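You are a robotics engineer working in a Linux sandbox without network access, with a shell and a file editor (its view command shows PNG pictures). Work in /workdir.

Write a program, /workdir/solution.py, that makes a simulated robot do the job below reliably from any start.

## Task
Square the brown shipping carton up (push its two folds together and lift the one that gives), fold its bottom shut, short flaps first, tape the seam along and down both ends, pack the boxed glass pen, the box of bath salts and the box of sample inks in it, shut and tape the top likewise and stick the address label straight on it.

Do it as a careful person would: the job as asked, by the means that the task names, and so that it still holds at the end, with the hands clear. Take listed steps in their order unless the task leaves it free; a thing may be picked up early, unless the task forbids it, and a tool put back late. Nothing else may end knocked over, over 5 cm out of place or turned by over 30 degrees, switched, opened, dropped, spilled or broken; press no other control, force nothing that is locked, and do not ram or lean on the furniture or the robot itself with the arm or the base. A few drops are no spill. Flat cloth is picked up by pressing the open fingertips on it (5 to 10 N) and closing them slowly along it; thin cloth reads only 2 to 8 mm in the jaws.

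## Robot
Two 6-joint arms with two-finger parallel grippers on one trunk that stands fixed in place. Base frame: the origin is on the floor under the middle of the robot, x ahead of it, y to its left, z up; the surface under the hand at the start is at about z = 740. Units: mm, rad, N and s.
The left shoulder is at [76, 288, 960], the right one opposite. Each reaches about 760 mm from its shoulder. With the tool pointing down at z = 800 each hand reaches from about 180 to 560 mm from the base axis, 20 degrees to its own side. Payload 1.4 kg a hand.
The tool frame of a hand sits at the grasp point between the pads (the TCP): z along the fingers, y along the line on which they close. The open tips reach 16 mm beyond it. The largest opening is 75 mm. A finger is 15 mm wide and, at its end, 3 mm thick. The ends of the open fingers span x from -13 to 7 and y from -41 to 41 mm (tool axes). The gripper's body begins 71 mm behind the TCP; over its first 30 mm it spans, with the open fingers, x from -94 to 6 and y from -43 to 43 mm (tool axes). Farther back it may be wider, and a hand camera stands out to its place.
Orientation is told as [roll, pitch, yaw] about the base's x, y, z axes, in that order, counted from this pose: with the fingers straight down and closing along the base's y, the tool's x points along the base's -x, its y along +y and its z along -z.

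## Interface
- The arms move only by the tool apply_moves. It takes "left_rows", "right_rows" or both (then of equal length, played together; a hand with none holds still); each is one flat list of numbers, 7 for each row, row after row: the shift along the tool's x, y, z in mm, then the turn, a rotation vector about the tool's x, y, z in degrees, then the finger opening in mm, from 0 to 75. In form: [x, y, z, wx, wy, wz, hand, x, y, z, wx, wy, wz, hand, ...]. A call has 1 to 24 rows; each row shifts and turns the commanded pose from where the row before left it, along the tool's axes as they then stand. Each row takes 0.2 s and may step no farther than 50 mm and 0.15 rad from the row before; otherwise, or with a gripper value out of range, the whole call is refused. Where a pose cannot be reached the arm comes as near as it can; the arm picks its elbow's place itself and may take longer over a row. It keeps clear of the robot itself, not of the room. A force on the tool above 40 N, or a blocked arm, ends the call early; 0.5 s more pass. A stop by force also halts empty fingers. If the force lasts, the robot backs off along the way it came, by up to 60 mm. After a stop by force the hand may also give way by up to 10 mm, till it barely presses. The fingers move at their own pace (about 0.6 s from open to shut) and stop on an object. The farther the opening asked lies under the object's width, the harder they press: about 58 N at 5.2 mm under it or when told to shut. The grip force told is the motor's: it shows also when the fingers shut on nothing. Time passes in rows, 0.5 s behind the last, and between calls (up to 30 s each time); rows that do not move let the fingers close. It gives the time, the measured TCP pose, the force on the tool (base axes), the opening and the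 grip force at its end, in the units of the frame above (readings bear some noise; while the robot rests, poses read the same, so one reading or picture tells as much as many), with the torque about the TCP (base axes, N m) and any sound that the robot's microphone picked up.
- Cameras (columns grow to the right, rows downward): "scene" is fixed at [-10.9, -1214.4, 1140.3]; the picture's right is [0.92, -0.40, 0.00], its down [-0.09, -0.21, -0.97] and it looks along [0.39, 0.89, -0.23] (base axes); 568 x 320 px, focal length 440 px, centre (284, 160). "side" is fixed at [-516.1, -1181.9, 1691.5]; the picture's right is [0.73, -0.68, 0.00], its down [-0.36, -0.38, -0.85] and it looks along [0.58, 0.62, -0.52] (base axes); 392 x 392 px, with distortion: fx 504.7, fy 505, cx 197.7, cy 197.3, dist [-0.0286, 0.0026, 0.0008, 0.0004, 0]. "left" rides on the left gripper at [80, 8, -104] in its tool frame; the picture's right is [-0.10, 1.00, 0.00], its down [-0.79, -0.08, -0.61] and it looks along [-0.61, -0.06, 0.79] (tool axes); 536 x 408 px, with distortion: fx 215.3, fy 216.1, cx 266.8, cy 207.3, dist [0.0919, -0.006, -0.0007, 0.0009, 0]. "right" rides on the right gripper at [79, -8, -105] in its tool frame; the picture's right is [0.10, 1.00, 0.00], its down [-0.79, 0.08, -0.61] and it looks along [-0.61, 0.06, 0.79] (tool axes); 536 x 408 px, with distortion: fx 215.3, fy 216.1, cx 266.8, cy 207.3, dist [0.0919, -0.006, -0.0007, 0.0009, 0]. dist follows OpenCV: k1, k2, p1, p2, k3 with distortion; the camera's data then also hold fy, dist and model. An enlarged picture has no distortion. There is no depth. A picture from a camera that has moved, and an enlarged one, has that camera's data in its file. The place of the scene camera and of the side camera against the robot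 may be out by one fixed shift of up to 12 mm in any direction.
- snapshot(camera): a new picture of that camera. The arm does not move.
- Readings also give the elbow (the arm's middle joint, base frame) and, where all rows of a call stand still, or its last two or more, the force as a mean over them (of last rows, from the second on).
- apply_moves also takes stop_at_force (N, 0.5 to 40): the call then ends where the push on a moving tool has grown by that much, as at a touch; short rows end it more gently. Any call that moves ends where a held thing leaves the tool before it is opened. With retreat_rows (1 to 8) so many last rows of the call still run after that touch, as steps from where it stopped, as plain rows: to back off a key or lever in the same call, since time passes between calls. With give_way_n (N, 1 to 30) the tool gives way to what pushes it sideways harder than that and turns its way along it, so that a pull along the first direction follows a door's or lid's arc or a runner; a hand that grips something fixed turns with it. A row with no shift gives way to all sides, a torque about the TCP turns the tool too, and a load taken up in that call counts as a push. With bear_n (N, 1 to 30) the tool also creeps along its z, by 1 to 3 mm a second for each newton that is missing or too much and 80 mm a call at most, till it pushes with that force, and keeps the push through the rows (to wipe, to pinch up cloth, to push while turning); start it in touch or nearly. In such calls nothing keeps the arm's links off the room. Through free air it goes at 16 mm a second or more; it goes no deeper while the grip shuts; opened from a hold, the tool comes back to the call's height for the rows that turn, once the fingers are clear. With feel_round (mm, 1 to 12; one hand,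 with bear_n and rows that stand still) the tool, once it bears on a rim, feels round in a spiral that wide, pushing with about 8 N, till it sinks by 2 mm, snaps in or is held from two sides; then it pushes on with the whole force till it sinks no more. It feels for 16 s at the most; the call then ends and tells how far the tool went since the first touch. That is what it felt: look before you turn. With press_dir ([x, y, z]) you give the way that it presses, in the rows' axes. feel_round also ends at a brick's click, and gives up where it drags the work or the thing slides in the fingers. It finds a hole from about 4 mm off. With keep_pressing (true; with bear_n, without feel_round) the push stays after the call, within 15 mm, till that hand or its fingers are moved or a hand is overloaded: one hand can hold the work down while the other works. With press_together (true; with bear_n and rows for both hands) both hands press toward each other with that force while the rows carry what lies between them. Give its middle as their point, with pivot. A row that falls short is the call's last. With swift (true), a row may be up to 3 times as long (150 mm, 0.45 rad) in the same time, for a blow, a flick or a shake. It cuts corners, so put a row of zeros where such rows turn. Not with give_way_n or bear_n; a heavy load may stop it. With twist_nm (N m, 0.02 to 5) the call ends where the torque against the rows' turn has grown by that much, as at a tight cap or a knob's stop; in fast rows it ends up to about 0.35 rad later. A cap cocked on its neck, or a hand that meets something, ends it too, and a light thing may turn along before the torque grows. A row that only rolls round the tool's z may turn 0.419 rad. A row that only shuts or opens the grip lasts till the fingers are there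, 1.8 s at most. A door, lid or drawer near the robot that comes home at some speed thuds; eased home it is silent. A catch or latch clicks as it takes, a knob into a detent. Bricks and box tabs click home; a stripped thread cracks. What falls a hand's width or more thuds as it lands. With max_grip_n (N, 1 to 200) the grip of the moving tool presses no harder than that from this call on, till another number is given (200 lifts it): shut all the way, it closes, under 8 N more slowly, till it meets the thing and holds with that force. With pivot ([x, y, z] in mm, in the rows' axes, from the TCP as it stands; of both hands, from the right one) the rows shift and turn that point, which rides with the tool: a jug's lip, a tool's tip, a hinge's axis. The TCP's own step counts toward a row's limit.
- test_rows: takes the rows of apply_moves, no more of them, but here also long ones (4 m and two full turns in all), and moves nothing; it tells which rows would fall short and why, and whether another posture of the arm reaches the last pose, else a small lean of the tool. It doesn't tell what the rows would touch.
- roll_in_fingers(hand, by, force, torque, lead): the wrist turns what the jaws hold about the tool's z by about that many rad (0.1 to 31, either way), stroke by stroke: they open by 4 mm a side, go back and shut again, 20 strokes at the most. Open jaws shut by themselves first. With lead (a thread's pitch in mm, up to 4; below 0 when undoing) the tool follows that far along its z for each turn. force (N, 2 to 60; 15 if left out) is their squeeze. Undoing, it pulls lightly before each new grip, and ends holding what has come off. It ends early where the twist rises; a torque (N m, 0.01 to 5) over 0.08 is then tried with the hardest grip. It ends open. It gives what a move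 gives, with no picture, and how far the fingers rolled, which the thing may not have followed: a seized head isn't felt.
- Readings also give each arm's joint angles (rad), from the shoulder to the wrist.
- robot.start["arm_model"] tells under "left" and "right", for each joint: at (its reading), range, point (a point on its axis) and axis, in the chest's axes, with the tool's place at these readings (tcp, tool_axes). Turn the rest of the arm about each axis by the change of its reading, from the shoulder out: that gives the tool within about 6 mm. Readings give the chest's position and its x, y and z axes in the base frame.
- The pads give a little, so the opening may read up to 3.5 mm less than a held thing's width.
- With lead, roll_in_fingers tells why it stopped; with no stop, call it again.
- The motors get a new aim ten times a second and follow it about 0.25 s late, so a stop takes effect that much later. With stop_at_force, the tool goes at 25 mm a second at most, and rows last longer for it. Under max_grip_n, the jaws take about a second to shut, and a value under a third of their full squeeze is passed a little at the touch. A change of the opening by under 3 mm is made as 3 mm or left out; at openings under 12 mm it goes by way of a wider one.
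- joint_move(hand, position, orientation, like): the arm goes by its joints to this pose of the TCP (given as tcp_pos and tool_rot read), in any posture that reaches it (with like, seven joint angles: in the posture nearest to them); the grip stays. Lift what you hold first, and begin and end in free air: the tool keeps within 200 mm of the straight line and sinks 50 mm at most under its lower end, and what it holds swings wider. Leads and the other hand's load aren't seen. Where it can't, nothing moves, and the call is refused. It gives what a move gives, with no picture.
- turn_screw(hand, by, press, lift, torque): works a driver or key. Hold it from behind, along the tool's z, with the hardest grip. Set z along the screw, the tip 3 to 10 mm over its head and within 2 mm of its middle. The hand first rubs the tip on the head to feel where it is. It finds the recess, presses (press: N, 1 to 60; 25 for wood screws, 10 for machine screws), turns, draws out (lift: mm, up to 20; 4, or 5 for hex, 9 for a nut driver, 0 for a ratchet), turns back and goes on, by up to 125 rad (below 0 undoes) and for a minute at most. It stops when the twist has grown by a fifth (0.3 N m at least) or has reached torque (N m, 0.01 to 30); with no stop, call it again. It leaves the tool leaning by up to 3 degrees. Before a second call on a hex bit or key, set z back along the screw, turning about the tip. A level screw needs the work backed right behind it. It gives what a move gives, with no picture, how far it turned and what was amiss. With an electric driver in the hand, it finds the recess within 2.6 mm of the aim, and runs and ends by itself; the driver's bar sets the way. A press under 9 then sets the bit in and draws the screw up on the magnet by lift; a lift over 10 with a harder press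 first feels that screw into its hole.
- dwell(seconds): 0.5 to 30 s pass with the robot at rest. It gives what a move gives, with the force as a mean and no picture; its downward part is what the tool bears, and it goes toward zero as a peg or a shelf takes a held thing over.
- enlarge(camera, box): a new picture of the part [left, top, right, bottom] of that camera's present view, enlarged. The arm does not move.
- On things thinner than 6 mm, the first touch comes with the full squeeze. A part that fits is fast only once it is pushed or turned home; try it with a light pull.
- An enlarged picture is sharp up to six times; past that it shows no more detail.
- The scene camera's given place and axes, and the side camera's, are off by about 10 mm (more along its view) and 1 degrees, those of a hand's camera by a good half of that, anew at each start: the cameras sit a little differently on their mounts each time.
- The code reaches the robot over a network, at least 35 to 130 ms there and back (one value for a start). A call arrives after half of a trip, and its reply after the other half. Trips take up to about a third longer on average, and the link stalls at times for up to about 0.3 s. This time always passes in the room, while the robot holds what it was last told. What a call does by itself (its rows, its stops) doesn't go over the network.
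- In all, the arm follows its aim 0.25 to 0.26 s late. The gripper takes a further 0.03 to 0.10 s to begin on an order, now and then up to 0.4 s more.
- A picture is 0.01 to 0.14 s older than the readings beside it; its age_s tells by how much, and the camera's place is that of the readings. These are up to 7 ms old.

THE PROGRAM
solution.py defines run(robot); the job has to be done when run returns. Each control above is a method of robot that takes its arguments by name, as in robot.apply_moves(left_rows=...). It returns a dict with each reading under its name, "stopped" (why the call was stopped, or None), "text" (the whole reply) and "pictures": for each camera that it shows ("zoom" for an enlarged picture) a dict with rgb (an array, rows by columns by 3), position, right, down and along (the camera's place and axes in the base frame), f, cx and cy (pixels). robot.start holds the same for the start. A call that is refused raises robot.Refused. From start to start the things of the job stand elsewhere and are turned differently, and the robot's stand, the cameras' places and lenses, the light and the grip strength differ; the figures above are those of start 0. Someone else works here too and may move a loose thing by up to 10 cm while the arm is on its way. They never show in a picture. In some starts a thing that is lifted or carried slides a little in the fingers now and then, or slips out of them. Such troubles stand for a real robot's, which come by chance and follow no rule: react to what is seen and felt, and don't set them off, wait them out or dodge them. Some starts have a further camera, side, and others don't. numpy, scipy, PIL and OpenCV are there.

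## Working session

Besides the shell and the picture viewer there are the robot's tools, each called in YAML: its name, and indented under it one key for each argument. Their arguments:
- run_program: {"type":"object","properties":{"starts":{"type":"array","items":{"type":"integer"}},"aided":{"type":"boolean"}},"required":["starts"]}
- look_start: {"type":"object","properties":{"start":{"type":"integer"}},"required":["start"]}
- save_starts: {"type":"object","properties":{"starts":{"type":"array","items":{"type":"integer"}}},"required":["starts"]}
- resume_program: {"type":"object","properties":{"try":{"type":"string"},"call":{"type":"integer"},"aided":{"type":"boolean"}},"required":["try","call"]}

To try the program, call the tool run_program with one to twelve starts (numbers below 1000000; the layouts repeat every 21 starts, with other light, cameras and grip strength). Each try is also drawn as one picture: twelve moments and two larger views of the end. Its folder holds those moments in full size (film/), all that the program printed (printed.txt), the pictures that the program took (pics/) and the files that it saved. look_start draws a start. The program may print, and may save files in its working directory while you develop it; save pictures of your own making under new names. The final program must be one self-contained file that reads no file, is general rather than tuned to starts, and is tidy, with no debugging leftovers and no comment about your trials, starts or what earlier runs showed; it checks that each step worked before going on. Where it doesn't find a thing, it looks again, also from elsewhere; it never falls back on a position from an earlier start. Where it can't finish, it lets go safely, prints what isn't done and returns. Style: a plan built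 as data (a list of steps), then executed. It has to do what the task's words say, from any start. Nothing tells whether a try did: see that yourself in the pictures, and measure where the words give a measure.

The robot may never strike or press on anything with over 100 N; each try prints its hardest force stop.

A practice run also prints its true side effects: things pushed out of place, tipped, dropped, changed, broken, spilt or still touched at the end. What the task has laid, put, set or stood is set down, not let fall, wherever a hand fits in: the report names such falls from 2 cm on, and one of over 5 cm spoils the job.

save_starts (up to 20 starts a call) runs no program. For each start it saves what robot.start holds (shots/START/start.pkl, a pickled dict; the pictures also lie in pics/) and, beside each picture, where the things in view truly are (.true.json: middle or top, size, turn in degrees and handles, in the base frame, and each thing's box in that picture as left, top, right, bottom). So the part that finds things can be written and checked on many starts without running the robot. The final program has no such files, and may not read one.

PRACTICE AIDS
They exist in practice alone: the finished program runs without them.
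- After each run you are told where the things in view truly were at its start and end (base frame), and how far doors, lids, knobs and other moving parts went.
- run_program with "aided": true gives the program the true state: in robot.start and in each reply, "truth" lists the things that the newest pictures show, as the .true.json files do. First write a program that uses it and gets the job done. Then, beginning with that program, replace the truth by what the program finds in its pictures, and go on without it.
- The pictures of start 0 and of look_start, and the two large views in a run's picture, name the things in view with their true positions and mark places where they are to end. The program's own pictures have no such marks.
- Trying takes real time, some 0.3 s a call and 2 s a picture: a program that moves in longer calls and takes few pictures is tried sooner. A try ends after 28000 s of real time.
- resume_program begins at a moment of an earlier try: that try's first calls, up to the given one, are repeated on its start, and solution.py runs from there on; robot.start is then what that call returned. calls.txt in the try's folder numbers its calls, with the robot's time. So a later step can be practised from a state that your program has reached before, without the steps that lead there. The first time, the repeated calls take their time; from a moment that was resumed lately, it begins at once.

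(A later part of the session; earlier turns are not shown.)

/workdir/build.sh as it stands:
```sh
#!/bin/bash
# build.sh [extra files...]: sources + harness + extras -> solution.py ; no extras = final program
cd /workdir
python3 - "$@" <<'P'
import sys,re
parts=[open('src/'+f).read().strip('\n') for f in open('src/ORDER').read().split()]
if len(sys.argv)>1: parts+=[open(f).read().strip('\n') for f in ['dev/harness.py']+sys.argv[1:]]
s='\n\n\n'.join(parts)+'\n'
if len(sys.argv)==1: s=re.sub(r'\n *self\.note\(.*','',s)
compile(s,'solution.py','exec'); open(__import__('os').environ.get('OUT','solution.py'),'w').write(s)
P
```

```bash
cd /workdir; sed -n '1,200p' runs/090_start59/log.txt | cut -c1-190 | tail -48; cat > exp/x.py <<'E'
RESUME='089_start59/ck_0224*'; STOP_AFTER=10; PATIENCE=130
RESTORE, SLIDING = -0.4, 10
E
./build.sh dev/aid.py exp/x.py
```

```text
224 0s STEP 10 fold the short flaps of the bottom
231 470s   . arrived l[-1.  -3.   1.5] r[-0.7  0.7 -1.1] | [386.9, -170.2, 9.7] up-1.00 c84.3 [0,0,0,0] [0,0,1,0]
232 471s   . borne 0.0 [0.0, 0.0, 0.0] [0.0, 0.0, 0.0] l[ 1.5 -0.2 -0.1] r[-1.7  0.2 -3.3] | [388.8, -170.2, 9.7] up-1.00 c84.3 [0,0,0,0] [0,0,1,0]
233 472s   . borne 0.5 [-0.2, -0.0, 0.0] [0.3, 0.0, 0.0] l[-0.  -0.6 -0.1] r[ 0.6 -1.4 -1.8] | [399.9, -167.9, 9.1] up-1.00 c84.3 [0,0,0,0] [0,0,1,0]
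234 473s   . borne 1.0 [-0.2, -0.0, 0.0] [0.3, 0.0, 0.0] l[-1.6 -0.1 -1.9] r[-0.2 -0.  -2.8] | [409.3, -164.7, 8.3] up-1.00 c84.3 [0,0,0,0] [0,0,1,0]
235 474s   . borne 1.5 [0.1, 0.0, 0.0] [0.3, 0.0, 0.0] l[ 0.8  1.4 -4.1] r[-0.5 -0.9 -1.8] | [419.8, -161.8, 6.0] up-1.00 c84.2 [0,0,0,0] [0,0,1,0]
236 475s   . borne 2.0 [-0.1, -0.0, 0.1] [0.4, 0.0, 0.0] l[ 0.5 -0.   0.2] r[-0.8 -1.4 -2. ] | [430.3, -159.8, 4.4] up-1.00 c84.2 [0,0,0,0] [0,0,1,0]
236 475s   . pushed l[ 0.5 -0.   0.2] r[-0.8 -1.4 -2. ] | [430.3, -159.8, 4.4] up-1.00 c84.2 [0,0,0,0] [0,0,1,0]
241 484s   seen [432.0, -158.6, 5.1] up-1.00 c83.2 [1,0,0,0] [-1,0,-1,1] cpu1
241 484s   true [430.3, -159.8, 4.4] up-1.00 c84.2 [0,0,0,0] [0,0,1,0] 
248 499s   . arrived l[-1.   0.  -0.5] r[0.6 0.7 0.3] | [430.4, -159.8, 4.4] up-1.00 c84.2 [0,0,0,0] [0,0,1,0]
249 500s   . borne 0.0 [0.0, 0.0, 0.0] [0.0, 0.0, 0.0] l[-0.4  0.9  0.7] r[ 1.4 -1.3 -1.4] | [430.4, -157.9, 4.5] up-1.00 c84.2 [0,0,0,0] [0,0,1,0]
250 501s   . borne 0.4 [-0.1, -2.7, -0.8] [0.1, 2.7, -0.8] l[ 1.4 -1.2 -2.7] r[-0.3  0.  -2.2] | [430.5, -157.9, 4.5] up-1.00 c84.2 [0,9,0,8] [0,0,1,0]
251 502s   . borne 0.9 [-0.1, -4.8, -1.4] [0.2, 5.1, -1.5] l[ 2.2 -3.5 -1.7] r[-1.6  3.7 -1.4] | [430.4, -157.9, 4.5] up-1.00 c84.2 [0,18,0,17] [0,0,1,0]
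252 503s   . borne 1.4 [-0.1, -4.3, -1.8] [0.1, 4.9, -2.0] l[ 0.2 -1.7  0.6] r[-2.5  2.8 -3.2] | [430.4, -158.0, 4.5] up-1.00 c84.2 [0,26,0,22] [0,0,1,0]
253 504s   . borne 1.8 [-0.1, -3.9, -2.2] [0.1, 4.1, -2.3] l[-0.2  0.7 -0.8] r[-2.3  0.4 -1.4] | [430.6, -158.0, 4.6] up-1.00 c84.2 [0,30,0,27] [0,0,1,0]
254 505s   . borne 2.2 [-0.1, -3.7, -2.8] [0.1, 3.7, -2.8] l[ 1.1  1.2 -1.4] r[-2.  -1.4  0.3] | [430.6, -158.0, 4.6] up-1.00 c84.2 [-1,36,-1,34] [0,0,1,0]
255 506s   . borne 2.7 [-0.1, -3.4, -3.3] [0.1, 3.5, -3.5] l[ 0.9  0.4 -0.9] r[-2.6  0.1 -0.7] | [430.6, -158.0, 4.6] up-1.00 c84.2 [-2,45,-2,41] [0,0,1,0]
256 507s   . borne 3.2 [-0.1, -2.9, -3.7] [0.1, 3.1, -3.9] l[ 0.6  1.2 -1.2] r[-2.  -1.1  0.2] | [430.6, -157.9, 4.6] up-1.00 c84.2 [-3,51,-4,47] [0,0,1,0]
257 508s   . borne 3.6 [-0.1, -2.4, -3.9] [0.1, 2.6, -4.3] l[1.  1.9 1.7] r[-2.3  0.7 -0.4] | [430.6, -158.3, 4.6] up-1.00 c84.4 [-3,61,-6,52] [0,0,1,0]
258 509s   . borne 4.0 [-0.1, -2.0, -4.6] [0.1, 1.9, -4.4] l[1.4 0.3 1.8] r[-2.6 -1.9  1.5] | [430.8, -158.6, 4.6] up-1.00 c85.2 [-4,65,-5,60] [0,0,1,0]
259 510s   . borne 4.5 [-0.0, -1.4, -4.6] [0.0, 1.4, -4.7] l[ 4.2 -1.6 -1.8] r[-3.9  1.1 -0.7] | [431.4, -157.6, 4.4] up-1.00 c86.9 [-2,77,-3,73] [0,0,1,0]
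260 511s   . borne 5.0 [-0.0, -0.6, -4.0] [0.0, 0.7, -4.2] l[ 4.5 -0.8 -1.1] r[-4.8  1.2 -5.5] | [431.4, -157.8, 4.3] up-1.00 c87.4 [-2,89,-2,79] [0,0,1,0]
261 512s   . borne 5.4 [-0.0, -0.1, -3.7] [0.0, 0.1, -2.7] l[ 4.3 -3.2  0.8] r[-4.7  2.2 -2. ] | [431.4, -157.8, 4.3] up-1.00 c87.4 [-2,93,-2,85] [0,0,1,0]
262 513s   . borne 5.9 [0.0, 0.4, -3.5] [-0.0, -0.2, -2.0] l[ 5.3 -2.8  2.9] r[-4.3  2.2 -1.7] | [431.4, -157.8, 4.3] up-1.00 c87.4 [-2,100,-2,90] [0,0,1,0]
263 514s   . borne 6.3 [0.0, 0.9, -3.7] [-0.0, -0.4, -1.6] l[ 5.7 -4.4  1. ] r[-3.9  3.7  1.7] | [431.4, -157.7, 4.3] up-1.00 c87.4 [-2,102,-2,99] [0,0,1,0]
264 515s   . borne 6.8 [0.0, 1.4, -3.7] [-0.0, -0.8, -2.0] l[ 3.9 -1.4  0. ] r[-4.3  4.5 -3. ] | [431.4, -157.8, 4.3] up-1.00 c87.4 [-2,113,-2,107] [0,0,1,0]
265 516s   . borne 7.2 [0.1, 1.9, -3.5] [-0.0, -0.9, -1.6] l[3.4 2.3 1.3] r[-3.6  6.4 -3.5] | [431.4, -157.8, 4.3] up-1.00 c87.4 [-2,119,-2,114] [0,0,1,0]
266 517s   . borne 7.6 [0.1, 2.3, -3.2] [-0.0, -1.1, -1.4] l[0.4 2.9 0.9] r[-3.6  9.3 -1.3] | [431.4, -157.8, 4.3] up-1.00 c87.4 [-2,122,-2,122] [0,0,1,0]
267 518s   . borne 8.1 [0.1, 2.7, -2.9] [-0.1, -2.0, -1.6] l[0.7 0.6 0.3] r[-3.   7.9 -0.8] | [431.6, -157.8, 4.2] up-1.00 c87.2 [-2,128,-2,127] [0,0,1,0]
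268 519s   . borne 8.6 [0.1, 3.0, -2.5] [-0.1, -2.9, -1.6] l[-0.5  0.2 -2.7] r[-0.5  0.2  0.3] | [431.5, -157.8, 4.2] up-1.00 c87.2 [-2,139,-2,139] [0,0,1,0]
269 520s   . borne 9.0 [0.1, 3.2, -2.0] [-0.1, -3.2, -1.2] l[ 0.1 -3.3 -1.1] r[0.6 0.3 1. ] | [431.6, -157.8, 4.2] up-1.00 c87.2 [-2,146,-2,141] [0,0,1,0]
271 524s   . borne 9.0 [0.1, 3.3, -2.1] [-0.1, -3.3, -1.2] l[ 0.2 -1.1 -3. ] r[-1.5 -1.  -0.2] | [431.6, -157.8, 4.2] up-1.00 c87.2 [-2,149,-2,146] [0,0,1,0]
273 528s   . borne 9.0 [0.1, 3.3, -2.1] [-0.1, -3.2, -1.2] l[-0.1 -0.8 -2.6] r[-1.8 -1.  -0.2] | [431.6, -157.9, 4.2] up-1.00 c87.2 [-2,149,-2,146] [0,0,1,0]
275 531s   . borne 9.0 [0.1, 3.2, -2.0] [-0.1, -3.0, -1.1] l[-0.1 -0.8 -2.6] r[-1.8 -1.  -0.2] | [431.6, -157.8, 4.2] up-1.00 c87.2 [-2,149,-2,146] [0,0,1,0]
276 534s   . folded 9.0 l[-0.5 -0.4 -3.3] r[-1.8 -1.  -0.2] | [431.6, -157.8, 4.2] up-1.00 c87.2 [-2,149,-2,146] [0,0,1,0]
286 547s   seen [431.3, -159.3, 4.3] up-1.00 c88.2 [0,92,-2,91] [1,1,1,1] cpu1
286 547s   true [431.6, -157.8, 4.1] up-1.00 c87.4 [-2,95,-2,94] [0,0,1,0] 
286 547s   end True cpu6
286 547s CHECKPOINT s11
286 547s PRINT stopped after step 10 @ run><lambda>>work
```

resume_program:
  try: "089_start59"
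  call: 224
  aided: true

```text
start 59: the program ran to its end; ended at 548 s after 65 calls; force stops 0; side effects: none; picture: runs/091_start59/film.png
truly, at the start (base frame, mm): brown shipping carton middle [412.0, -225.0, 742.0], turned -85.0 degrees; boxed glass pen middle [305.0, 75.0, 756.0], turned -91.0 degrees; brown shipping carton inside top [362.0, -229.0, 818.0], turned -85.0 degrees; box of bath salts middle [408.0, 25.0, 760.0], turned -70.0 degrees; box of sample inks middle [555.0, 118.0, 762.0], turned -104.0 degrees; address label middle [586.0, -68.0, 815.0], turned -67.0 degrees; brown shipping carton front bottom flap middle [318.0, -233.0, 742.0], turned to 0.0 degrees (shut 90.0, open 0.0); brown shipping carton left bottom flap middle [319.0, -193.0, 748.0], turned to 0.0 degrees (shut 90.0, open 0.0); brown shipping carton back bottom flap middle [331.0, -383.0, 751.0], turned to 0.0 degrees (shut 90.0, open 0.0); brown shipping carton left wall middle [408.0, -185.0, 748.0], turned to 2.0 degrees (shut 90.0, open 0.0); brown shipping carton right bottom flap middle [339.0, -422.0, 744.0], turned to -0.0 degrees (shut 90.0, open 0.0); brown shipping carton back wall middle [425.0, -374.0, 751.0], turned to 178.0 degrees (shut 90.0, open 0.0); brown shipping carton right wall middle [428.0, -415.0, 744.0], turned to 2.0 degrees (shut 90.0, open 0.0); brown shipping carton left top flap middle [498.0, -177.0, 748.0], turned to 0.0 degrees (shut 90.0, open 0.0); brown shipping carton front top flap middle [505.0, -217.0, 742.0], turned to 0.0 degrees (shut 90.0, open 0.0); brown shipping carton back top flap middle [518.0, -366.0, 751.0], turned to 0.0 degrees (shut 90.0, open 0.0)
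truly, at the end (base frame, mm): brown shipping carton middle [355.0, -167.0, 871.0], turned -84.0 degrees; boxed glass pen middle [393.0, 270.0, 756.0], turned -90.0 degrees; brown shipping carton inside top [431.0, -159.0, 921.0], turned -84.0 degrees; box of bath salts middle [299.0, 296.0, 760.0], turned 89.0 degrees; box of sample inks middle [536.0, 296.0, 762.0], turned -90.0 degrees; address label middle [586.0, -68.0, 815.0], turned -67.0 degrees; brown shipping carton front bottom flap middle [354.0, -167.0, 965.0], turned to -1.5 degrees (shut 90.0, open 0.0); brown shipping carton left bottom flap middle [422.0, -84.0, 919.0], turned to 97.0 degrees (shut 90.0, open 0.0); brown shipping carton left wall middle [420.0, -46.0, 871.0], turned to 87.4 degrees (shut 90.0, open 0.0); brown shipping carton back bottom flap middle [509.0, -158.0, 965.0], turned to -1.5 degrees (shut 90.0, open 0.0); brown shipping carton right bottom flap middle [441.0, -241.0, 918.0], turned to 97.8 degrees (shut 90.0, open 0.0); brown shipping carton back wall middle [508.0, -158.0, 871.0], turned to 92.6 degrees (shut 90.0, open 0.0); brown shipping carton right wall middle [443.0, -279.0, 871.0], turned to 87.4 degrees (shut 90.0, open 0.0); brown shipping carton left top flap middle [420.0, -46.0, 782.0], turned to -0.0 degrees (shut 90.0, open 0.0); brown shipping carton front top flap middle [355.0, -166.0, 778.0], turned to 0.6 degrees (shut 90.0, open 0.0); brown shipping carton back top flap middle [507.0, -158.0, 778.0], turned to 1.1 degrees (shut 90.0, open 0.0)
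truly, parts that move: brown shipping carton front bottom flap turns from 90 (shut) to 0 (open) degrees: 0 at the start, -3.2 to 0.2 on the way, -1.5 at the end; brown shipping carton left bottom flap turns from 90 (shut) to 0 (open) degrees: 0 at the start, 0 to 147.8 on the way, 97 at the end; brown shipping carton back bottom flap turns from 90 (shut) to 0 (open) degrees: 0 at the start, -4.3 to 0 on the way, -1.5 at the end; brown shipping carton left wall turns from 90 (shut) to 0 (open) degrees: 2 at the start, 2 to 87.4 on the way, 87.4 at the end; brown shipping carton right bottom flap turns from 90 (shut) to 0 (open) degrees: -0 at the start, -0 to 150.4 on the way, 97.8 at the end; brown shipping carton back wall turns from 90 (shut) to 0 (open) degrees: 178 at the start, 92.6 to 178 on the way, 92.6 at the end; brown shipping carton right wall turns from 90 (shut) to 0 (open) degrees: 2 at the start, 2 to 87.4 on the way, 87.4 at the end; brown shipping carton left top flap turns from 90 (shut) to 0 (open) degrees: 0 at the start, 0 to 0 on the way, -0 at the end
stopped after step 10
```

```bash
cd /workdir; sed -n '1,200p' runs/091_start59/log.txt | cut -c1-190 | tail -38
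```

```text
235 473s   . pushed l[ 1.3  0.6 -0.6] r[-0.1 -1.4 -0.9] | [431.3, -160.8, 4.4] up-1.00 c84.0 [0,0,0,0] [0,0,1,0]
240 482s   seen [433.0, -160.2, 4.8] up-1.00 c83.2 [0,0,2,1] [0,1,0,1] cpu1
240 482s   true [431.3, -160.8, 4.4] up-1.00 c84.0 [0,0,0,0] [0,0,1,0] 
247 497s   . arrived l[ 1.9 -0.7  2. ] r[ 0.6 -0.  -0.4] | [431.4, -160.7, 4.4] up-1.00 c84.0 [0,0,0,0] [0,0,1,0]
248 498s   . borne 0.0 [0.0, 0.0, 0.0] [0.0, 0.0, 0.0] l[ 1.3  0.2 -0.8] r[-0.7 -1.3 -1.4] | [431.3, -160.8, 4.4] up-1.00 c84.0 [0,0,0,0] [0,0,1,0]
249 499s   . borne 0.4 [-0.1, -2.5, -0.7] [0.1, 2.7, -0.8] l[-1.9 -1.5 -0.9] r[-2.9  1.8 -1.9] | [430.6, -161.0, 4.7] up-1.00 c84.1 [0,7,0,6] [0,0,1,0]
250 500s   . borne 0.9 [-0.2, -4.5, -1.3] [0.2, 4.8, -1.4] l[-1.5 -1.4 -0.8] r[-2.5  1.1 -1.5] | [430.8, -161.0, 5.1] up-1.00 c84.0 [0,14,0,13] [0,0,1,0]
251 501s   . borne 1.4 [-0.2, -4.5, -1.8] [0.2, 4.9, -2.0] l[-1.4 -0.4  0.4] r[-1.  -0.2 -0.2] | [431.8, -160.8, 5.6] up-1.00 c83.9 [0,20,0,19] [0,0,1,0]
252 502s   . borne 1.8 [-0.1, -4.2, -2.4] [0.2, 4.8, -2.7] l[-0.8 -0.2  0.5] r[-1.7  0.3 -0.8] | [431.8, -160.8, 5.6] up-1.00 c83.9 [0,28,0,27] [0,0,1,0]
253 503s   . borne 2.2 [-0.1, -4.0, -3.0] [0.2, 4.4, -3.3] l[-0.9 -0.4 -0.1] r[-2.1 -0.2 -1.6] | [431.8, -160.7, 5.6] up-1.00 c83.9 [-1,37,-2,34] [0,0,1,0]
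254 504s   . borne 2.7 [-0.1, -3.6, -3.5] [0.1, 3.9, -3.8] l[ 0.2 -0.4  0.9] r[-1.2 -1.4 -1.4] | [431.8, -160.8, 5.6] up-1.00 c83.9 [-2,44,-3,40] [0,0,1,0]
255 505s   . borne 3.2 [-0.1, -3.2, -4.0] [0.1, 3.4, -4.3] l[ 1.9 -0.3  1.4] r[-0.6 -3.2 -0.3] | [431.9, -160.7, 5.6] up-1.00 c83.9 [-3,50,-4,47] [0,0,1,0]
256 506s   . borne 3.6 [-0.1, -2.7, -4.5] [0.1, 2.9, -4.9] l[2.3 0.5 2.6] r[-0.6 -2.7  1.8] | [432.1, -160.8, 5.6] up-1.00 c84.4 [-3,57,-4,52] [0,0,1,0]
257 507s   . borne 4.0 [-0.1, -2.2, -5.0] [0.1, 2.4, -5.6] l[4.4 0.9 2.8] r[-1.5 -0.8  1.7] | [431.8, -159.9, 5.6] up-1.00 c85.7 [-2,65,-4,59] [0,0,1,0]
258 508s   . borne 4.5 [-0.1, -1.6, -5.2] [0.1, 1.7, -5.7] l[ 5.3 -0.9 -1.8] r[-4.3  2.7 -5.9] | [430.8, -158.7, 5.6] up-1.00 c87.3 [-2,82,-2,74] [0,0,0,0]
259 509s   . borne 4.5 [-0.1, -1.5, -5.0] [0.0, 1.4, -4.6] l[ 4.3 -1.8 -5.1] r[-3.6  2.9 -5.7] | [430.7, -158.7, 5.6] up-1.00 c87.3 [-2,82,-2,76] [0,0,0,0]
260 510s   . borne 4.5 [-0.0, -1.3, -4.4] [0.0, 1.1, -3.6] l[ 4.8 -2.  -4.3] r[-3.9  3.1 -5.8] | [430.7, -158.6, 5.6] up-1.00 c87.3 [-2,82,-2,76] [0,0,0,0]
261 511s   . borne 4.5 [-0.0, -1.2, -3.9] [0.0, 0.8, -2.6] l[ 4.7 -1.8 -4.2] r[-3.3  2.9 -5.2] | [430.7, -158.6, 5.6] up-1.00 c87.3 [-2,82,-2,76] [0,0,0,0]
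262 512s   . borne 5.0 [-0.0, -0.5, -3.2] [0.0, 0.2, -1.4] l[ 4.8 -0.2  0.4] r[-2.7  1.1  1.1] | [430.8, -158.6, 5.6] up-1.00 c87.3 [-2,82,-2,78] [0,0,1,0]
263 514s   . borne 5.4 [-0.0, -0.1, -3.0] [0.0, 0.1, -1.3] l[ 6.2 -0.9  1.5] r[-2.3  2.9  4.1] | [431.7, -158.4, 5.6] up-1.00 c87.4 [-2,85,-2,83] [0,0,1,0]
264 515s   . borne 5.9 [0.0, 0.3, -2.9] [-0.0, -0.2, -1.8] l[ 7.4 -1.6  1.9] r[-2.8  4.7 -0.6] | [431.8, -158.4, 5.6] up-1.00 c87.4 [-2,98,-2,90] [0,0,1,0]
265 516s   . borne 6.3 [0.0, 0.7, -3.0] [-0.0, -0.4, -1.6] l[ 8.2 -3.3  1.3] r[-2.9  5.7  1.2] | [431.8, -158.4, 5.6] up-1.00 c87.4 [-2,102,-2,97] [0,0,1,0]
266 517s   . borne 6.8 [0.0, 1.2, -3.0] [-0.0, -0.8, -2.0] l[ 6.8 -5.6  0.2] r[-2.9  7.7  1. ] | [431.8, -158.4, 5.6] up-1.00 c87.4 [-2,108,-2,106] [0,0,1,0]
267 518s   . borne 7.2 [0.1, 1.6, -3.0] [-0.0, -1.3, -2.3] l[ 5.6 -2.  -1. ] r[-3.   6.2 -5. ] | [431.8, -158.4, 5.5] up-1.00 c87.4 [-2,121,-2,115] [0,0,1,0]
268 519s   . borne 7.6 [0.1, 2.0, -2.8] [-0.1, -1.5, -1.9] l[ 3.1 -2.1  2.8] r[-2.2  8.1 -6.3] | [431.8, -158.4, 5.5] up-1.00 c87.4 [-2,127,-2,116] [0,0,1,0]
269 520s   . borne 8.1 [0.1, 2.5, -2.7] [-0.1, -2.0, -1.4] l[ 2.6 -2.6  2. ] r[-2.3  9.  -6.6] | [431.8, -158.4, 5.5] up-1.00 c87.4 [-2,133,-2,126] [0,0,1,0]
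270 521s   . borne 8.6 [0.1, 3.0, -2.5] [-0.1, -2.7, -0.7] l[ 2.7 -4.3  0.2] r[ 0.2  3.5 -0.9] | [431.7, -158.7, 5.6] up-1.00 c87.3 [-2,139,-2,132] [0,0,1,0]
271 522s   . borne 9.0 [0.1, 3.5, -2.2] [-0.1, -3.1, -0.4] l[ 2.2 -1.6 -3. ] r[2.1 2.7 3.9] | [431.8, -158.6, 5.6] up-1.00 c87.3 [-2,142,-2,145] [1,0,1,0]
272 523s   . borne 9.0 [0.1, 3.5, -2.2] [-0.1, -3.6, -0.7] l[ 1.9 -1.2 -3.2] r[1.8 0.6 4.4] | [431.8, -158.6, 5.6] up-1.00 c87.3 [-2,145,-2,145] [1,0,1,0]
274 527s   . borne 9.0 [0.1, 3.4, -2.1] [-0.1, -4.0, -0.9] l[ 1.3 -0.3 -3.4] r[ 0.  -1.3  3.4] | [431.8, -158.6, 5.6] up-1.00 c87.3 [-2,149,-2,147] [1,0,1,0]
276 530s   . borne 9.0 [0.1, 3.3, -2.1] [-0.1, -4.0, -1.0] l[ 0.7  0.2 -4.1] r[ 0.1 -1.3  3.5] | [431.8, -158.6, 5.6] up-1.00 c87.3 [-2,150,-2,148] [1,0,1,0]
278 534s   . borne 9.0 [0.1, 3.2, -2.0] [-0.1, -4.1, -1.0] l[ 1.5  0.8 -3.1] r[-0.5 -1.5  2.9] | [431.8, -158.6, 5.6] up-1.00 c87.3 [-2,150,-2,148] [1,0,1,0]
279 536s   . folded 9.0 l[ 1.5  0.8 -3.1] r[-0.5 -1.5  2.9] | [431.8, -158.6, 5.6] up-1.00 c87.3 [-2,150,-2,148] [1,0,1,0]
289 548s   seen [434.2, -157.8, 5.6] up-1.00 c87.4 [-2,96,-1,94] [0,2,-2,0] cpu1
289 548s   true [431.8, -158.7, 5.6] up-1.00 c87.4 [-2,98,-2,97] [1,0,1,0] 
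289 548s   end True cpu6
289 548s CHECKPOINT s11
289 548s PRINT stopped after step 10 @ run><lambda>>work
```

```bash
cd /workdir && cat > exp/x.py <<'E'
RESUME='089_start59/ck_0224*'; STOP_AFTER=10; PATIENCE=42
RESTORE, SLIDING = -1.2, 0
E
./build.sh dev/aid.py exp/x.py
```

```text
(no output)
```

resume_program:
  try: "089_start59"
  call: 224
  aided: true

```text
start 59: the program ran to its end; ended at 500 s after 21 calls; force stops 0; side effects: none; picture: runs/092_start59/film.png
truly, at the start (base frame, mm): brown shipping carton middle [412.0, -225.0, 742.0], turned -85.0 degrees; boxed glass pen middle [305.0, 75.0, 756.0], turned -91.0 degrees; brown shipping carton inside top [362.0, -229.0, 818.0], turned -85.0 degrees; box of bath salts middle [408.0, 25.0, 760.0], turned -70.0 degrees; box of sample inks middle [555.0, 118.0, 762.0], turned -104.0 degrees; address label middle [586.0, -68.0, 815.0], turned -67.0 degrees; brown shipping carton front bottom flap middle [318.0, -233.0, 742.0], turned to 0.0 degrees (shut 90.0, open 0.0); brown shipping carton left bottom flap middle [319.0, -193.0, 748.0], turned to 0.0 degrees (shut 90.0, open 0.0); brown shipping carton back bottom flap middle [331.0, -383.0, 751.0], turned to 0.0 degrees (shut 90.0, open 0.0); brown shipping carton left wall middle [408.0, -185.0, 748.0], turned to 2.0 degrees (shut 90.0, open 0.0); brown shipping carton right bottom flap middle [339.0, -422.0, 744.0], turned to -0.0 degrees (shut 90.0, open 0.0); brown shipping carton back wall middle [425.0, -374.0, 751.0], turned to 178.0 degrees (shut 90.0, open 0.0); brown shipping carton right wall middle [428.0, -415.0, 744.0], turned to 2.0 degrees (shut 90.0, open 0.0); brown shipping carton left top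 flap middle [498.0, -177.0, 748.0], turned to 0.0 degrees (shut 90.0, open 0.0); brown shipping carton front top flap middle [505.0, -217.0, 742.0], turned to 0.0 degrees (shut 90.0, open 0.0); brown shipping carton back top flap middle [518.0, -366.0, 751.0], turned to 0.0 degrees (shut 90.0, open 0.0)
truly, at the end (base frame, mm): brown shipping carton middle [354.0, -161.0, 871.0], turned -85.0 degrees; boxed glass pen middle [393.0, 270.0, 756.0], turned -90.0 degrees; brown shipping carton inside top [430.0, -154.0, 921.0], turned -85.0 degrees; box of bath salts middle [299.0, 296.0, 760.0], turned 89.0 degrees; box of sample inks middle [536.0, 296.0, 762.0], turned -90.0 degrees; address label middle [586.0, -68.0, 815.0], turned -67.0 degrees; brown shipping carton right bottom flap middle [441.0, -279.0, 961.0], turned to 0.0 degrees (shut 90.0, open 0.0); brown shipping carton left bottom flap middle [420.0, -46.0, 961.0], turned to -0.0 degrees (shut 90.0, open 0.0); brown shipping carton right wall middle [441.0, -279.0, 871.0], turned to 83.9 degrees (shut 90.0, open 0.0); brown shipping carton left wall middle [420.0, -46.0, 871.0], turned to 83.9 degrees (shut 90.0, open 0.0); brown shipping carton back bottom flap middle [507.0, -163.0, 965.0], turned to 0.0 degrees (shut 90.0, open 0.0); brown shipping carton front bottom flap middle [354.0, -161.0, 965.0], turned to 0.2 degrees (shut 90.0, open 0.0); brown shipping carton back wall middle [507.0, -163.0, 871.0], turned to 96.1 degrees (shut 90.0, open 0.0); brown shipping carton right top flap middle [441.0, -279.0, 782.0], turned to -0.0 degrees (shut 90.0, open 0.0); brown shipping carton left top flap middle [420.0, -46.0, 782.0], turned to -0.0 degrees (shut 90.0, open 0.0); brown shipping carton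 back top flap middle [507.0, -163.0, 778.0], turned to 0.9 degrees (shut 90.0, open 0.0)
truly, parts that move: brown shipping carton front bottom flap turns from 90 (shut) to 0 (open) degrees: 0 at the start, 0 to 0.2 on the way, 0.2 at the end; brown shipping carton left bottom flap turns from 90 (shut) to 0 (open) degrees: 0 at the start, 0 to 0 on the way, -0 at the end; brown shipping carton back bottom flap turns from 90 (shut) to 0 (open) degrees: 0 at the start, 0 to 0 on the way, 0 at the end; brown shipping carton left wall turns from 90 (shut) to 0 (open) degrees: 2 at the start, 2 to 84.3 on the way, 83.9 at the end; brown shipping carton right bottom flap turns from 90 (shut) to 0 (open) degrees: -0 at the start, -0 to -0 on the way, 0 at the end; brown shipping carton back wall turns from 90 (shut) to 0 (open) degrees: 178 at the start, 95.7 to 178 on the way, 96.1 at the end; brown shipping carton right wall turns from 90 (shut) to 0 (open) degrees: 2 at the start, 2 to 84.3 on the way, 83.9 at the end; brown shipping carton left top flap turns from 90 (shut) to 0 (open) degrees: 0 at the start, 0 to 0 on the way, -0 at the end
stopped after step 9
```

```bash
cd /workdir; cut -c1-190 runs/092_start59/log.txt | tail -14; cat > exp/x.py <<'E'
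RESUME='089_start59/ck_0224*'; STOP_AFTER=10; PATIENCE=42
RESTORE, SLIDING = 1, 10
E
./build.sh dev/aid.py exp/x.py
```

```text
224 0s STEP 10 fold the short flaps of the bottom
231 469s   . arrived l[ 0.2  2.7 -0.8] r[ 0.2 -0.6  0. ] | [386.9, -170.2, 9.7] up-1.00 c84.3 [0,0,0,0] [0,0,1,0]
232 470s   . borne 0.0 [0.0, 0.0, 0.0] [0.0, 0.0, 0.0] l[ 1.1  1.  -1.2] r[ 0.6  0.1 -1.7] | [389.8, -170.2, 10.6] up-1.00 c84.1 [0,0,0,0] [0,0,1,0]
233 471s   . borne 0.5 [-0.2, -0.0, 0.0] [-0.1, -0.0, 0.0] l[-1.2 -1.6 -2.7] r[-1.9  0.9 -2.2] | [397.8, -166.2, 9.2] up-1.00 c84.0 [0,0,0,0] [0,0,1,0]
234 472s   . borne 1.0 [0.1, 0.0, 0.0] [0.2, 0.0, 0.0] l[-1.   0.1 -2.7] r[-0.6 -0.5 -2. ] | [408.8, -163.8, 8.1] up-1.00 c84.0 [0,0,0,0] [0,0,1,0]
235 473s   . borne 1.5 [0.3, 0.0, 0.0] [0.3, 0.0, 0.0] l[ 0.3  1.9 -5.5] r[-0.6 -1.1 -1.7] | [419.8, -160.8, 6.1] up-1.00 c83.9 [0,0,0,0] [0,0,1,0]
236 474s   . borne 2.0 [0.1, 0.0, 0.3] [0.4, 0.0, 0.0] l[ 0.7 -0.2 -0.1] r[ 0.6 -0.5 -1.5] | [430.8, -158.4, 5.1] up-1.00 c83.9 [0,0,0,0] [0,0,1,0]
236 474s   . pushed l[ 0.7 -0.2 -0.1] r[ 0.6 -0.5 -1.5] | [430.8, -158.4, 5.1] up-1.00 c83.9 [0,0,0,0] [0,0,1,0]
241 483s   seen [432.7, -157.8, 5.6] up-1.00 c82.9 [0,0,1,0] [0,0,0,1] cpu1
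241 483s   true [430.8, -158.6, 5.1] up-1.00 c83.9 [0,0,0,0] [0,0,1,0] 
245 500s IMPATIENT
245 500s PRINT fold the short flaps of the bottom:  @ fold_short_flaps>fold>work_along>go_to>gather>travel>play><lambda>>_
245 500s PRINT stopped after step 9 @ run><lambda>>work>work>print>work>fold_short_flaps>fold>work_along>go_to>gather>travel>play><lambda>>_
```

resume_program:
  try: "089_start59"
  call: 224
  aided: true

```text
start 59: the program ran to its end; ended at 498 s after 25 calls; force stops 0; side effects: po carton left bottom is still touched; po carton right bottom is still touched; picture: runs/093_start59/film.png
truly, at the start (base frame, mm): brown shipping carton middle [412.0, -225.0, 742.0], turned -85.0 degrees; boxed glass pen middle [305.0, 75.0, 756.0], turned -91.0 degrees; brown shipping carton inside top [362.0, -229.0, 818.0], turned -85.0 degrees; box of bath salts middle [408.0, 25.0, 760.0], turned -70.0 degrees; box of sample inks middle [555.0, 118.0, 762.0], turned -104.0 degrees; address label middle [586.0, -68.0, 815.0], turned -67.0 degrees; brown shipping carton front bottom flap middle [318.0, -233.0, 742.0], turned to 0.0 degrees (shut 90.0, open 0.0); brown shipping carton left bottom flap middle [319.0, -193.0, 748.0], turned to 0.0 degrees (shut 90.0, open 0.0); brown shipping carton back bottom flap middle [331.0, -383.0, 751.0], turned to 0.0 degrees (shut 90.0, open 0.0); brown shipping carton left wall middle [408.0, -185.0, 748.0], turned to 2.0 degrees (shut 90.0, open 0.0); brown shipping carton right bottom flap middle [339.0, -422.0, 744.0], turned to -0.0 degrees (shut 90.0, open 0.0); brown shipping carton back wall middle [425.0, -374.0, 751.0], turned to 178.0 degrees (shut 90.0, open 0.0); brown shipping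 carton right wall middle [428.0, -415.0, 744.0], turned to 2.0 degrees (shut 90.0, open 0.0); brown shipping carton left top flap middle [498.0, -177.0, 748.0], turned to 0.0 degrees (shut 90.0, open 0.0); brown shipping carton front top flap middle [505.0, -217.0, 742.0], turned to 0.0 degrees (shut 90.0, open 0.0); brown shipping carton back top flap middle [518.0, -366.0, 751.0], turned to 0.0 degrees (shut 90.0, open 0.0)
truly, at the end (base frame, mm): brown shipping carton middle [353.0, -162.0, 871.0], turned -85.0 degrees; boxed glass pen middle [393.0, 270.0, 756.0], turned -90.0 degrees; brown shipping carton inside top [429.0, -156.0, 921.0], turned -85.0 degrees; box of bath salts middle [299.0, 296.0, 760.0], turned 89.0 degrees; box of sample inks middle [536.0, 296.0, 762.0], turned -90.0 degrees; address label middle [586.0, -68.0, 815.0], turned -67.0 degrees; brown shipping carton right bottom flap middle [439.0, -276.0, 961.0], turned to 5.9 degrees (shut 90.0, open 0.0); brown shipping carton left bottom flap middle [420.0, -52.0, 961.0], turned to 7.0 degrees (shut 90.0, open 0.0); brown shipping carton right wall middle [439.0, -280.0, 871.0], turned to 83.7 degrees (shut 90.0, open 0.0); brown shipping carton left wall middle [420.0, -47.0, 871.0], turned to 83.7 degrees (shut 90.0, open 0.0); brown shipping carton front bottom flap middle [353.0, -162.0, 965.0], turned to 0.2 degrees (shut 90.0, open 0.0); brown shipping carton back bottom flap middle [506.0, -166.0, 965.0], turned to 0.0 degrees (shut 90.0, open 0.0); brown shipping carton back wall middle [506.0, -166.0, 871.0], turned to 96.3 degrees (shut 90.0, open 0.0); brown shipping carton right top flap middle [439.0, -280.0, 782.0], turned to -0.0 degrees (shut 90.0, open 0.0); brown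 shipping carton left top flap middle [420.0, -47.0, 782.0], turned to -0.0 degrees (shut 90.0, open 0.0); brown shipping carton front top flap middle [353.0, -162.0, 778.0], turned to 0.4 degrees (shut 90.0, open 0.0)
truly, parts that move: brown shipping carton front bottom flap turns from 90 (shut) to 0 (open) degrees: 0 at the start, 0 to 0.2 on the way, 0.2 at the end; brown shipping carton left bottom flap turns from 90 (shut) to 0 (open) degrees: 0 at the start, 0 to 7 on the way, 7 at the end; brown shipping carton back bottom flap turns from 90 (shut) to 0 (open) degrees: 0 at the start, 0 to 0 on the way, 0 at the end; brown shipping carton left wall turns from 90 (shut) to 0 (open) degrees: 2 at the start, 2 to 84.3 on the way, 83.7 at the end; brown shipping carton right bottom flap turns from 90 (shut) to 0 (open) degrees: -0 at the start, -0 to 5.9 on the way, 5.9 at the end; brown shipping carton back wall turns from 90 (shut) to 0 (open) degrees: 178 at the start, 95.7 to 178 on the way, 96.3 at the end; brown shipping carton right wall turns from 90 (shut) to 0 (open) degrees: 2 at the start, 2 to 84.3 on the way, 83.7 at the end; brown shipping carton left top flap turns from 90 (shut) to 0 (open) degrees: 0 at the start, 0 to 0 on the way, -0 at the end
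stopped after step 9
```

```bash
cd /workdir; cut -c1-190 runs/093_start59/log.txt | tail -14
```

```text
231 469s   . arrived l[-0.8 -0.3 -1.4] r[ 0.  -0.7 -0.1] | [386.9, -170.2, 9.7] up-1.00 c84.3 [0,0,0,0] [0,0,1,0]
232 470s   . borne 0.0 [0.0, 0.0, 0.0] [0.0, 0.0, 0.0] l[ 0.2  1.2 -1.1] r[-0.8 -0.7 -2.6] | [388.8, -170.2, 10.1] up-1.00 c84.1 [0,0,0,0] [0,0,1,0]
233 471s   . borne 0.5 [-0.1, -0.0, 0.0] [0.2, 0.0, 0.0] l[ 0.9 -1.1 -0.3] r[-1.4 -0.1 -3.1] | [399.3, -166.8, 8.4] up-1.00 c84.1 [0,0,0,0] [0,0,1,0]
234 472s   . borne 1.0 [-0.2, -0.0, 0.0] [0.4, 0.0, 0.0] l[-1.  -0.1 -1.5] r[ 0.5 -1.  -1.8] | [409.8, -164.8, 8.1] up-1.00 c84.1 [0,0,0,0] [0,0,1,0]
235 473s   . borne 1.5 [0.0, 0.0, 0.0] [0.4, 0.0, 0.0] l[ 0.8  1.9 -4.2] r[-0.1  0.2 -1.8] | [420.3, -161.3, 6.4] up-1.00 c84.0 [0,0,0,0] [0,0,1,0]
236 474s   . borne 2.0 [-0.2, -0.0, 0.1] [0.4, 0.0, 0.0] l[0.4 0.1 0.1] r[-0.1 -0.9 -1.9] | [430.3, -159.3, 4.9] up-1.00 c84.0 [0,0,0,0] [0,0,1,0]
236 474s   . pushed l[0.4 0.1 0.1] r[-0.1 -0.9 -1.9] | [430.3, -159.3, 4.9] up-1.00 c84.0 [0,0,0,0] [0,0,1,0]
241 483s   seen [432.3, -159.2, 5.5] up-1.00 c82.9 [0,0,1,0] [0,1,0,1] cpu1
241 483s   true [430.3, -159.3, 4.9] up-1.00 c84.0 [0,0,0,0] [0,0,1,0] 
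247 496s   . arrived l[ 0.   0.2 -0.6] r[ 3.2 -2.4  3.4] | [430.4, -159.3, 4.9] up-1.00 c84.0 [0,0,0,0] [0,0,1,0]
248 497s   . borne 0.0 [0.0, 0.0, 0.0] [0.0, 0.0, 0.0] l[0.4 0.3 1.8] r[-0.5 -0.5 -1.6] | [430.3, -159.7, 4.8] up-1.00 c84.0 [0,0,0,0] [0,0,1,0]
249 498s IMPATIENT
249 498s PRINT fold the short flaps of the bottom:  @ fold_short_flaps>fold>work_along>bear>straight>play><lambda>>_
249 498s PRINT stopped after step 9 @ run><lambda>>work>work>print>work>fold_short_flaps>fold>work_along>bear>straight>play><lambda>>_
```

```bash
cd /workdir && cat > exp/x.py <<'E'
RESUME='089_start59/ck_0224*'; STOP_AFTER=10; PATIENCE=56
RESTORE, SLIDING = -1.2, 0
E
./build.sh dev/aid.py exp/x.py
```

```text
(no output)
```

resume_program:
  try: "089_start59"
  call: 224
  aided: true

```text
start 59: the program ran to its end; ended at 511 s after 35 calls; force stops 0; side effects: po carton left bottom is still touched; po carton right bottom is still touched; po carton front bottom is still touched; picture: runs/094_start59/film.png
truly, at the start (base frame, mm): brown shipping carton middle [412.0, -225.0, 742.0], turned -85.0 degrees; boxed glass pen middle [305.0, 75.0, 756.0], turned -91.0 degrees; brown shipping carton inside top [362.0, -229.0, 818.0], turned -85.0 degrees; box of bath salts middle [408.0, 25.0, 760.0], turned -70.0 degrees; box of sample inks middle [555.0, 118.0, 762.0], turned -104.0 degrees; address label middle [586.0, -68.0, 815.0], turned -67.0 degrees; brown shipping carton front bottom flap middle [318.0, -233.0, 742.0], turned to 0.0 degrees (shut 90.0, open 0.0); brown shipping carton left bottom flap middle [319.0, -193.0, 748.0], turned to 0.0 degrees (shut 90.0, open 0.0); brown shipping carton back bottom flap middle [331.0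, -383.0, 751.0], turned to 0.0 degrees (shut 90.0, open 0.0); brown shipping carton left wall middle [408.0, -185.0, 748.0], turned to 2.0 degrees (shut 90.0, open 0.0); brown shipping carton right bottom flap middle [339.0, -422.0, 744.0], turned to -0.0 degrees (shut 90.0, open 0.0); brown shipping carton back wall middle [425.0, -374.0, 751.0], turned to 178.0 degrees (shut 90.0, open 0.0); brown shipping carton right wall middle [428.0, -415.0, 744.0], turned to 2.0 degrees (shut 90.0, open 0.0); brown shipping carton left top flap middle [498.0, -177.0, 748.0], turned to 0.0 degrees (shut 90.0, open 0.0); brown shipping carton front top flap middle [505.0, -217.0, 742.0], turned to 0.0 degrees (shut 90.0, open 0.0); brown shipping carton back top flap middle [518.0, -366.0, 751.0], turned to 0.0 degrees (shut 90.0, open 0.0)
truly, at the end (base frame, mm): brown shipping carton middle [356.0, -164.0, 871.0], turned -34.0 degrees; boxed glass pen middle [393.0, 270.0, 756.0], turned -90.0 degrees; brown shipping carton inside top [399.0, -100.0, 921.0], turned -34.0 degrees; box of bath salts middle [299.0, 296.0, 760.0], turned 89.0 degrees; box of sample inks middle [536.0, 296.0, 762.0], turned -90.0 degrees; address label middle [586.0, -68.0, 815.0], turned -67.0 degrees; brown shipping carton left bottom flap middle [336.0, -94.0, 961.0], turned to 3.3 degrees (shut 90.0, open 0.0); brown shipping carton right bottom flap middle [528.0, -220.0, 961.0], turned to 4.5 degrees (shut 90.0, open 0.0); brown shipping carton front bottom flap middle [356.0, -164.0, 965.0], turned to -1.0 degrees (shut 90.0, open 0.0); brown shipping carton back bottom flap middle [509.0, -150.0, 965.0], turned to -2.0 degrees (shut 90.0, open 0.0); brown shipping carton left wall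 middle [336.0, -92.0, 871.0], turned to 37.1 degrees (shut 90.0, open 0.0); brown shipping carton right wall middle [528.0, -223.0, 871.0], turned to 37.1 degrees (shut 90.0, open 0.0); brown shipping carton back wall middle [508.0, -151.0, 871.0], turned to 142.9 degrees (shut 90.0, open 0.0); brown shipping carton left top flap middle [336.0, -92.0, 782.0], turned to -0.0 degrees (shut 90.0, open 0.0); brown shipping carton right top flap middle [528.0, -223.0, 782.0], turned to -0.0 degrees (shut 90.0, open 0.0); brown shipping carton front top flap middle [356.0, -164.0, 778.0], turned to -0.1 degrees (shut 90.0, open 0.0)
truly, parts that move: brown shipping carton front bottom flap turns from 90 (shut) to 0 (open) degrees: 0 at the start, -1.7 to 0.2 on the way, -1 at the end; brown shipping carton left bottom flap turns from 90 (shut) to 0 (open) degrees: 0 at the start, 0 to 14.1 on the way, 3.3 at the end; brown shipping carton back bottom flap turns from 90 (shut) to 0 (open) degrees: 0 at the start, -3.5 to 0 on the way, -2 at the end; brown shipping carton left wall turns from 90 (shut) to 0 (open) degrees: 2 at the start, 2 to 84.3 on the way, 37.1 at the end; brown shipping carton right bottom flap turns from 90 (shut) to 0 (open) degrees: -0 at the start, -0 to 17.2 on the way, 4.5 at the end; brown shipping carton back wall turns from 90 (shut) to 0 (open) degrees: 178 at the start, 95.7 to 178 on the way, 142.9 at the end; brown shipping carton right wall turns from 90 (shut) to 0 (open) degrees: 2 at the start, 2 to 84.3 on the way, 37.1 at the end; brown shipping carton left top flap turns from 90 (shut) to 0 (open) degrees: 0 at the start, 0 to 0 on the way, -0 at the end
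stopped after step 9
```

```bash
cd /workdir; cut -c1-170 runs/094_start59/log.txt | grep -v PRINT | tail -13; cat > exp/x.py <<'E'
RESUME='089_start59/ck_0224*'; STOP_AFTER=10; PATIENCE=52
RESTORE, SLIDING = 1, 10
E
./build.sh dev/aid.py exp/x.py
```

```text
241 483s   true [431.3, -159.8, 4.8] up-1.00 c84.1 [0,0,0,0] [0,0,1,0] 
248 500s   . arrived l[ 0.1 -0.4  0.7] r[ 0.5 -1.  -1.1] | [431.3, -159.9, 4.8] up-1.00 c84.1 [0,0,0,0] [0,0,1,0]
249 500s   . borne 0.0 [0.0, 0.0, 0.0] [0.0, 0.0, 0.0] l[ 1.3 -0.2  1.8] r[ 0.7 -1.4 -2.4] | [431.6, -158.7, 5.0] up-1.00 c84.1 [0,0,0,0] [0,0,1,0]
250 502s   . borne 0.4 [-0.1, -2.4, -0.7] [0.1, 2.7, -0.8] l[ 1.9 -1.4  0.1] r[-0.6  2.6 -3. ] | [434.2, -156.8, 12.8] up-1.00 c84.1 [0,6,0,7] [0,0,1,0]
251 502s   . borne 0.9 [-0.1, -4.5, -1.3] [0.1, 4.7, -1.4] l[-0.7 -1.4 -1.8] r[-0.8  2.7 -2.3] | [433.9, -157.2, 13.1] up-1.00 c84.0 [0,14,0,14] [0,0,1,0]
252 504s   . borne 1.4 [-0.1, -4.4, -1.8] [0.1, 4.6, -1.9] l[-1.9  0.6 -5. ] r[ 0.7  0.8 -3.4] | [427.3, -160.7, 26.0] up-1.00 c70.9 [-2,17,-4,12] [0,0,1,0]
253 505s   . borne 1.8 [-0.1, -3.9, -2.1] [0.1, 4.1, -2.4] l[-3.  -3.8 -8.6] r[-7.6  6.3 -8.1] | [434.4, -155.8, 49.4] up-1.00 c49.0 [-2,7,-3,6] [0,0,1,0]
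254 506s   . borne 1.8 [-0.1, -2.2, -0.9] [0.1, 2.7, -1.5] l[-3.  -3.5 -5.5] r[-6.2  5.7 -6.5] | [434.3, -155.8, 49.4] up-1.00 c48.9 [-2,6,-2,5] [0,0,1,0]
255 507s   . borne 1.8 [-0.0, -0.9, -0.2] [0.0, 1.4, -0.7] l[-2.3 -2.8 -4.4] r[-3.7  4.5 -4.9] | [434.1, -156.4, 49.6] up-1.00 c49.1 [-2,5,-2,4] [0,0,1,0]
256 508s   . borne 1.8 [-0.0, -0.9, -0.2] [0.0, 0.8, -0.4] l[-2.3 -2.8 -4.4] r[-3.4  2.8 -4.9] | [434.2, -156.3, 49.6] up-1.00 c49.1 [-2,5,-2,4] [0,0,1,0]
257 509s   . borne 2.2 [-0.0, -0.9, -0.4] [0.0, 0.8, -0.6] l[-1.3  1.4 -3.5] r[-1.  -3.5 -2.9] | [434.4, -157.7, 51.3] up-1.00 c48.8 [-2,5,-2,4] [0,0,1,0]
258 510s   . borne 2.7 [-0.0, -0.9, -0.6] [0.0, 1.0, -0.8] l[-1.9  1.8 -6.7] r[ 1.  -3.3 -0.7] | [433.9, -156.7, 54.1] up-1.00 c43.2 [-1,5,-2,3] [0,0,1,0]
259 511s IMPATIENT
```

resume_program:
  try: "089_start59"
  call: 224
  aided: true

```text
start 59: the program ran to its end; ended at 507 s after 33 calls; force stops 0; side effects: po carton left bottom is still touched; po carton right bottom is still touched; picture: runs/095_start59/film.png
truly, at the start (base frame, mm): brown shipping carton middle [412.0, -225.0, 742.0], turned -85.0 degrees; boxed glass pen middle [305.0, 75.0, 756.0], turned -91.0 degrees; brown shipping carton inside top [362.0, -229.0, 818.0], turned -85.0 degrees; box of bath salts middle [408.0, 25.0, 760.0], turned -70.0 degrees; box of sample inks middle [555.0, 118.0, 762.0], turned -104.0 degrees; address label middle [586.0, -68.0, 815.0], turned -67.0 degrees; brown shipping carton front bottom flap middle [318.0, -233.0, 742.0], turned to 0.0 degrees (shut 90.0, open 0.0); brown shipping carton left bottom flap middle [319.0, -193.0, 748.0], turned to 0.0 degrees (shut 90.0, open 0.0); brown shipping carton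 back bottom flap middle [331.0, -383.0, 751.0], turned to 0.0 degrees (shut 90.0, open 0.0); brown shipping carton left wall middle [408.0, -185.0, 748.0], turned to 2.0 degrees (shut 90.0, open 0.0); brown shipping carton right bottom flap middle [339.0, -422.0, 744.0], turned to -0.0 degrees (shut 90.0, open 0.0); brown shipping carton back wall middle [425.0, -374.0, 751.0], turned to 178.0 degrees (shut 90.0, open 0.0); brown shipping carton right wall middle [428.0, -415.0, 744.0], turned to 2.0 degrees (shut 90.0, open 0.0); brown shipping carton left top flap middle [498.0, -177.0, 748.0], turned to 0.0 degrees (shut 90.0, open 0.0); brown shipping carton front top flap middle [505.0, -217.0, 742.0], turned to 0.0 degrees (shut 90.0, open 0.0); brown shipping carton back top flap middle [518.0, -366.0, 751.0], turned to 0.0 degrees (shut 90.0, open 0.0)
truly, at the end (base frame, mm): brown shipping carton middle [354.0, -162.0, 871.0], turned -85.0 degrees; boxed glass pen middle [393.0, 270.0, 756.0], turned -90.0 degrees; brown shipping carton inside top [430.0, -156.0, 921.0], turned -85.0 degrees; box of bath salts middle [299.0, 296.0, 760.0], turned 89.0 degrees; box of sample inks middle [536.0, 296.0, 762.0], turned -90.0 degrees; address label middle [586.0, -68.0, 815.0], turned -67.0 degrees; brown shipping carton right bottom flap middle [439.0, -240.0, 933.0], turned to 74.5 degrees (shut 90.0, open 0.0); brown shipping carton left bottom flap middle [422.0, -79.0, 937.0], turned to 69.3 degrees (shut 90.0, open 0.0); brown shipping carton right wall middle [441.0, -277.0, 871.0], turned to 86.8 degrees (shut 90.0, open 0.0); brown shipping carton left wall middle [421.0, -44.0, 871.0], turned to 86.8 degrees (shut 90.0, open 0.0); brown shipping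 carton back bottom flap middle [509.0, -158.0, 965.0], turned to -2.6 degrees (shut 90.0, open 0.0); brown shipping carton front bottom flap middle [353.0, -163.0, 965.0], turned to -1.5 degrees (shut 90.0, open 0.0); brown shipping carton back wall middle [508.0, -158.0, 871.0], turned to 93.2 degrees (shut 90.0, open 0.0); brown shipping carton right top flap middle [440.0, -277.0, 782.0], turned to -0.0 degrees (shut 90.0, open 0.0); brown shipping carton left top flap middle [421.0, -44.0, 782.0], turned to -0.0 degrees (shut 90.0, open 0.0); brown shipping carton front top flap middle [356.0, -162.0, 778.0], turned to 2.4 degrees (shut 90.0, open 0.0)
truly, parts that move: brown shipping carton front bottom flap turns from 90 (shut) to 0 (open) degrees: 0 at the start, -5.1 to 0.2 on the way, -1.5 at the end; brown shipping carton left bottom flap turns from 90 (shut) to 0 (open) degrees: 0 at the start, 0 to 69.3 on the way, 69.3 at the end; brown shipping carton back bottom flap turns from 90 (shut) to 0 (open) degrees: 0 at the start, -6.4 to 0 on the way, -2.6 at the end; brown shipping carton left wall turns from 90 (shut) to 0 (open) degrees: 2 at the start, 2 to 86.8 on the way, 86.8 at the end; brown shipping carton right bottom flap turns from 90 (shut) to 0 (open) degrees: -0 at the start, -0 to 74.5 on the way, 74.5 at the end; brown shipping carton back wall turns from 90 (shut) to 0 (open) degrees: 178 at the start, 93.2 to 178 on the way, 93.2 at the end; brown shipping carton right wall turns from 90 (shut) to 0 (open) degrees: 2 at the start, 2 to 86.8 on the way, 86.8 at the end; brown shipping carton left top flap turns from 90 (shut) to 0 (open) degrees: 0 at the start, 0 to 0 on the way, -0 at the end
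stopped after step 9
```

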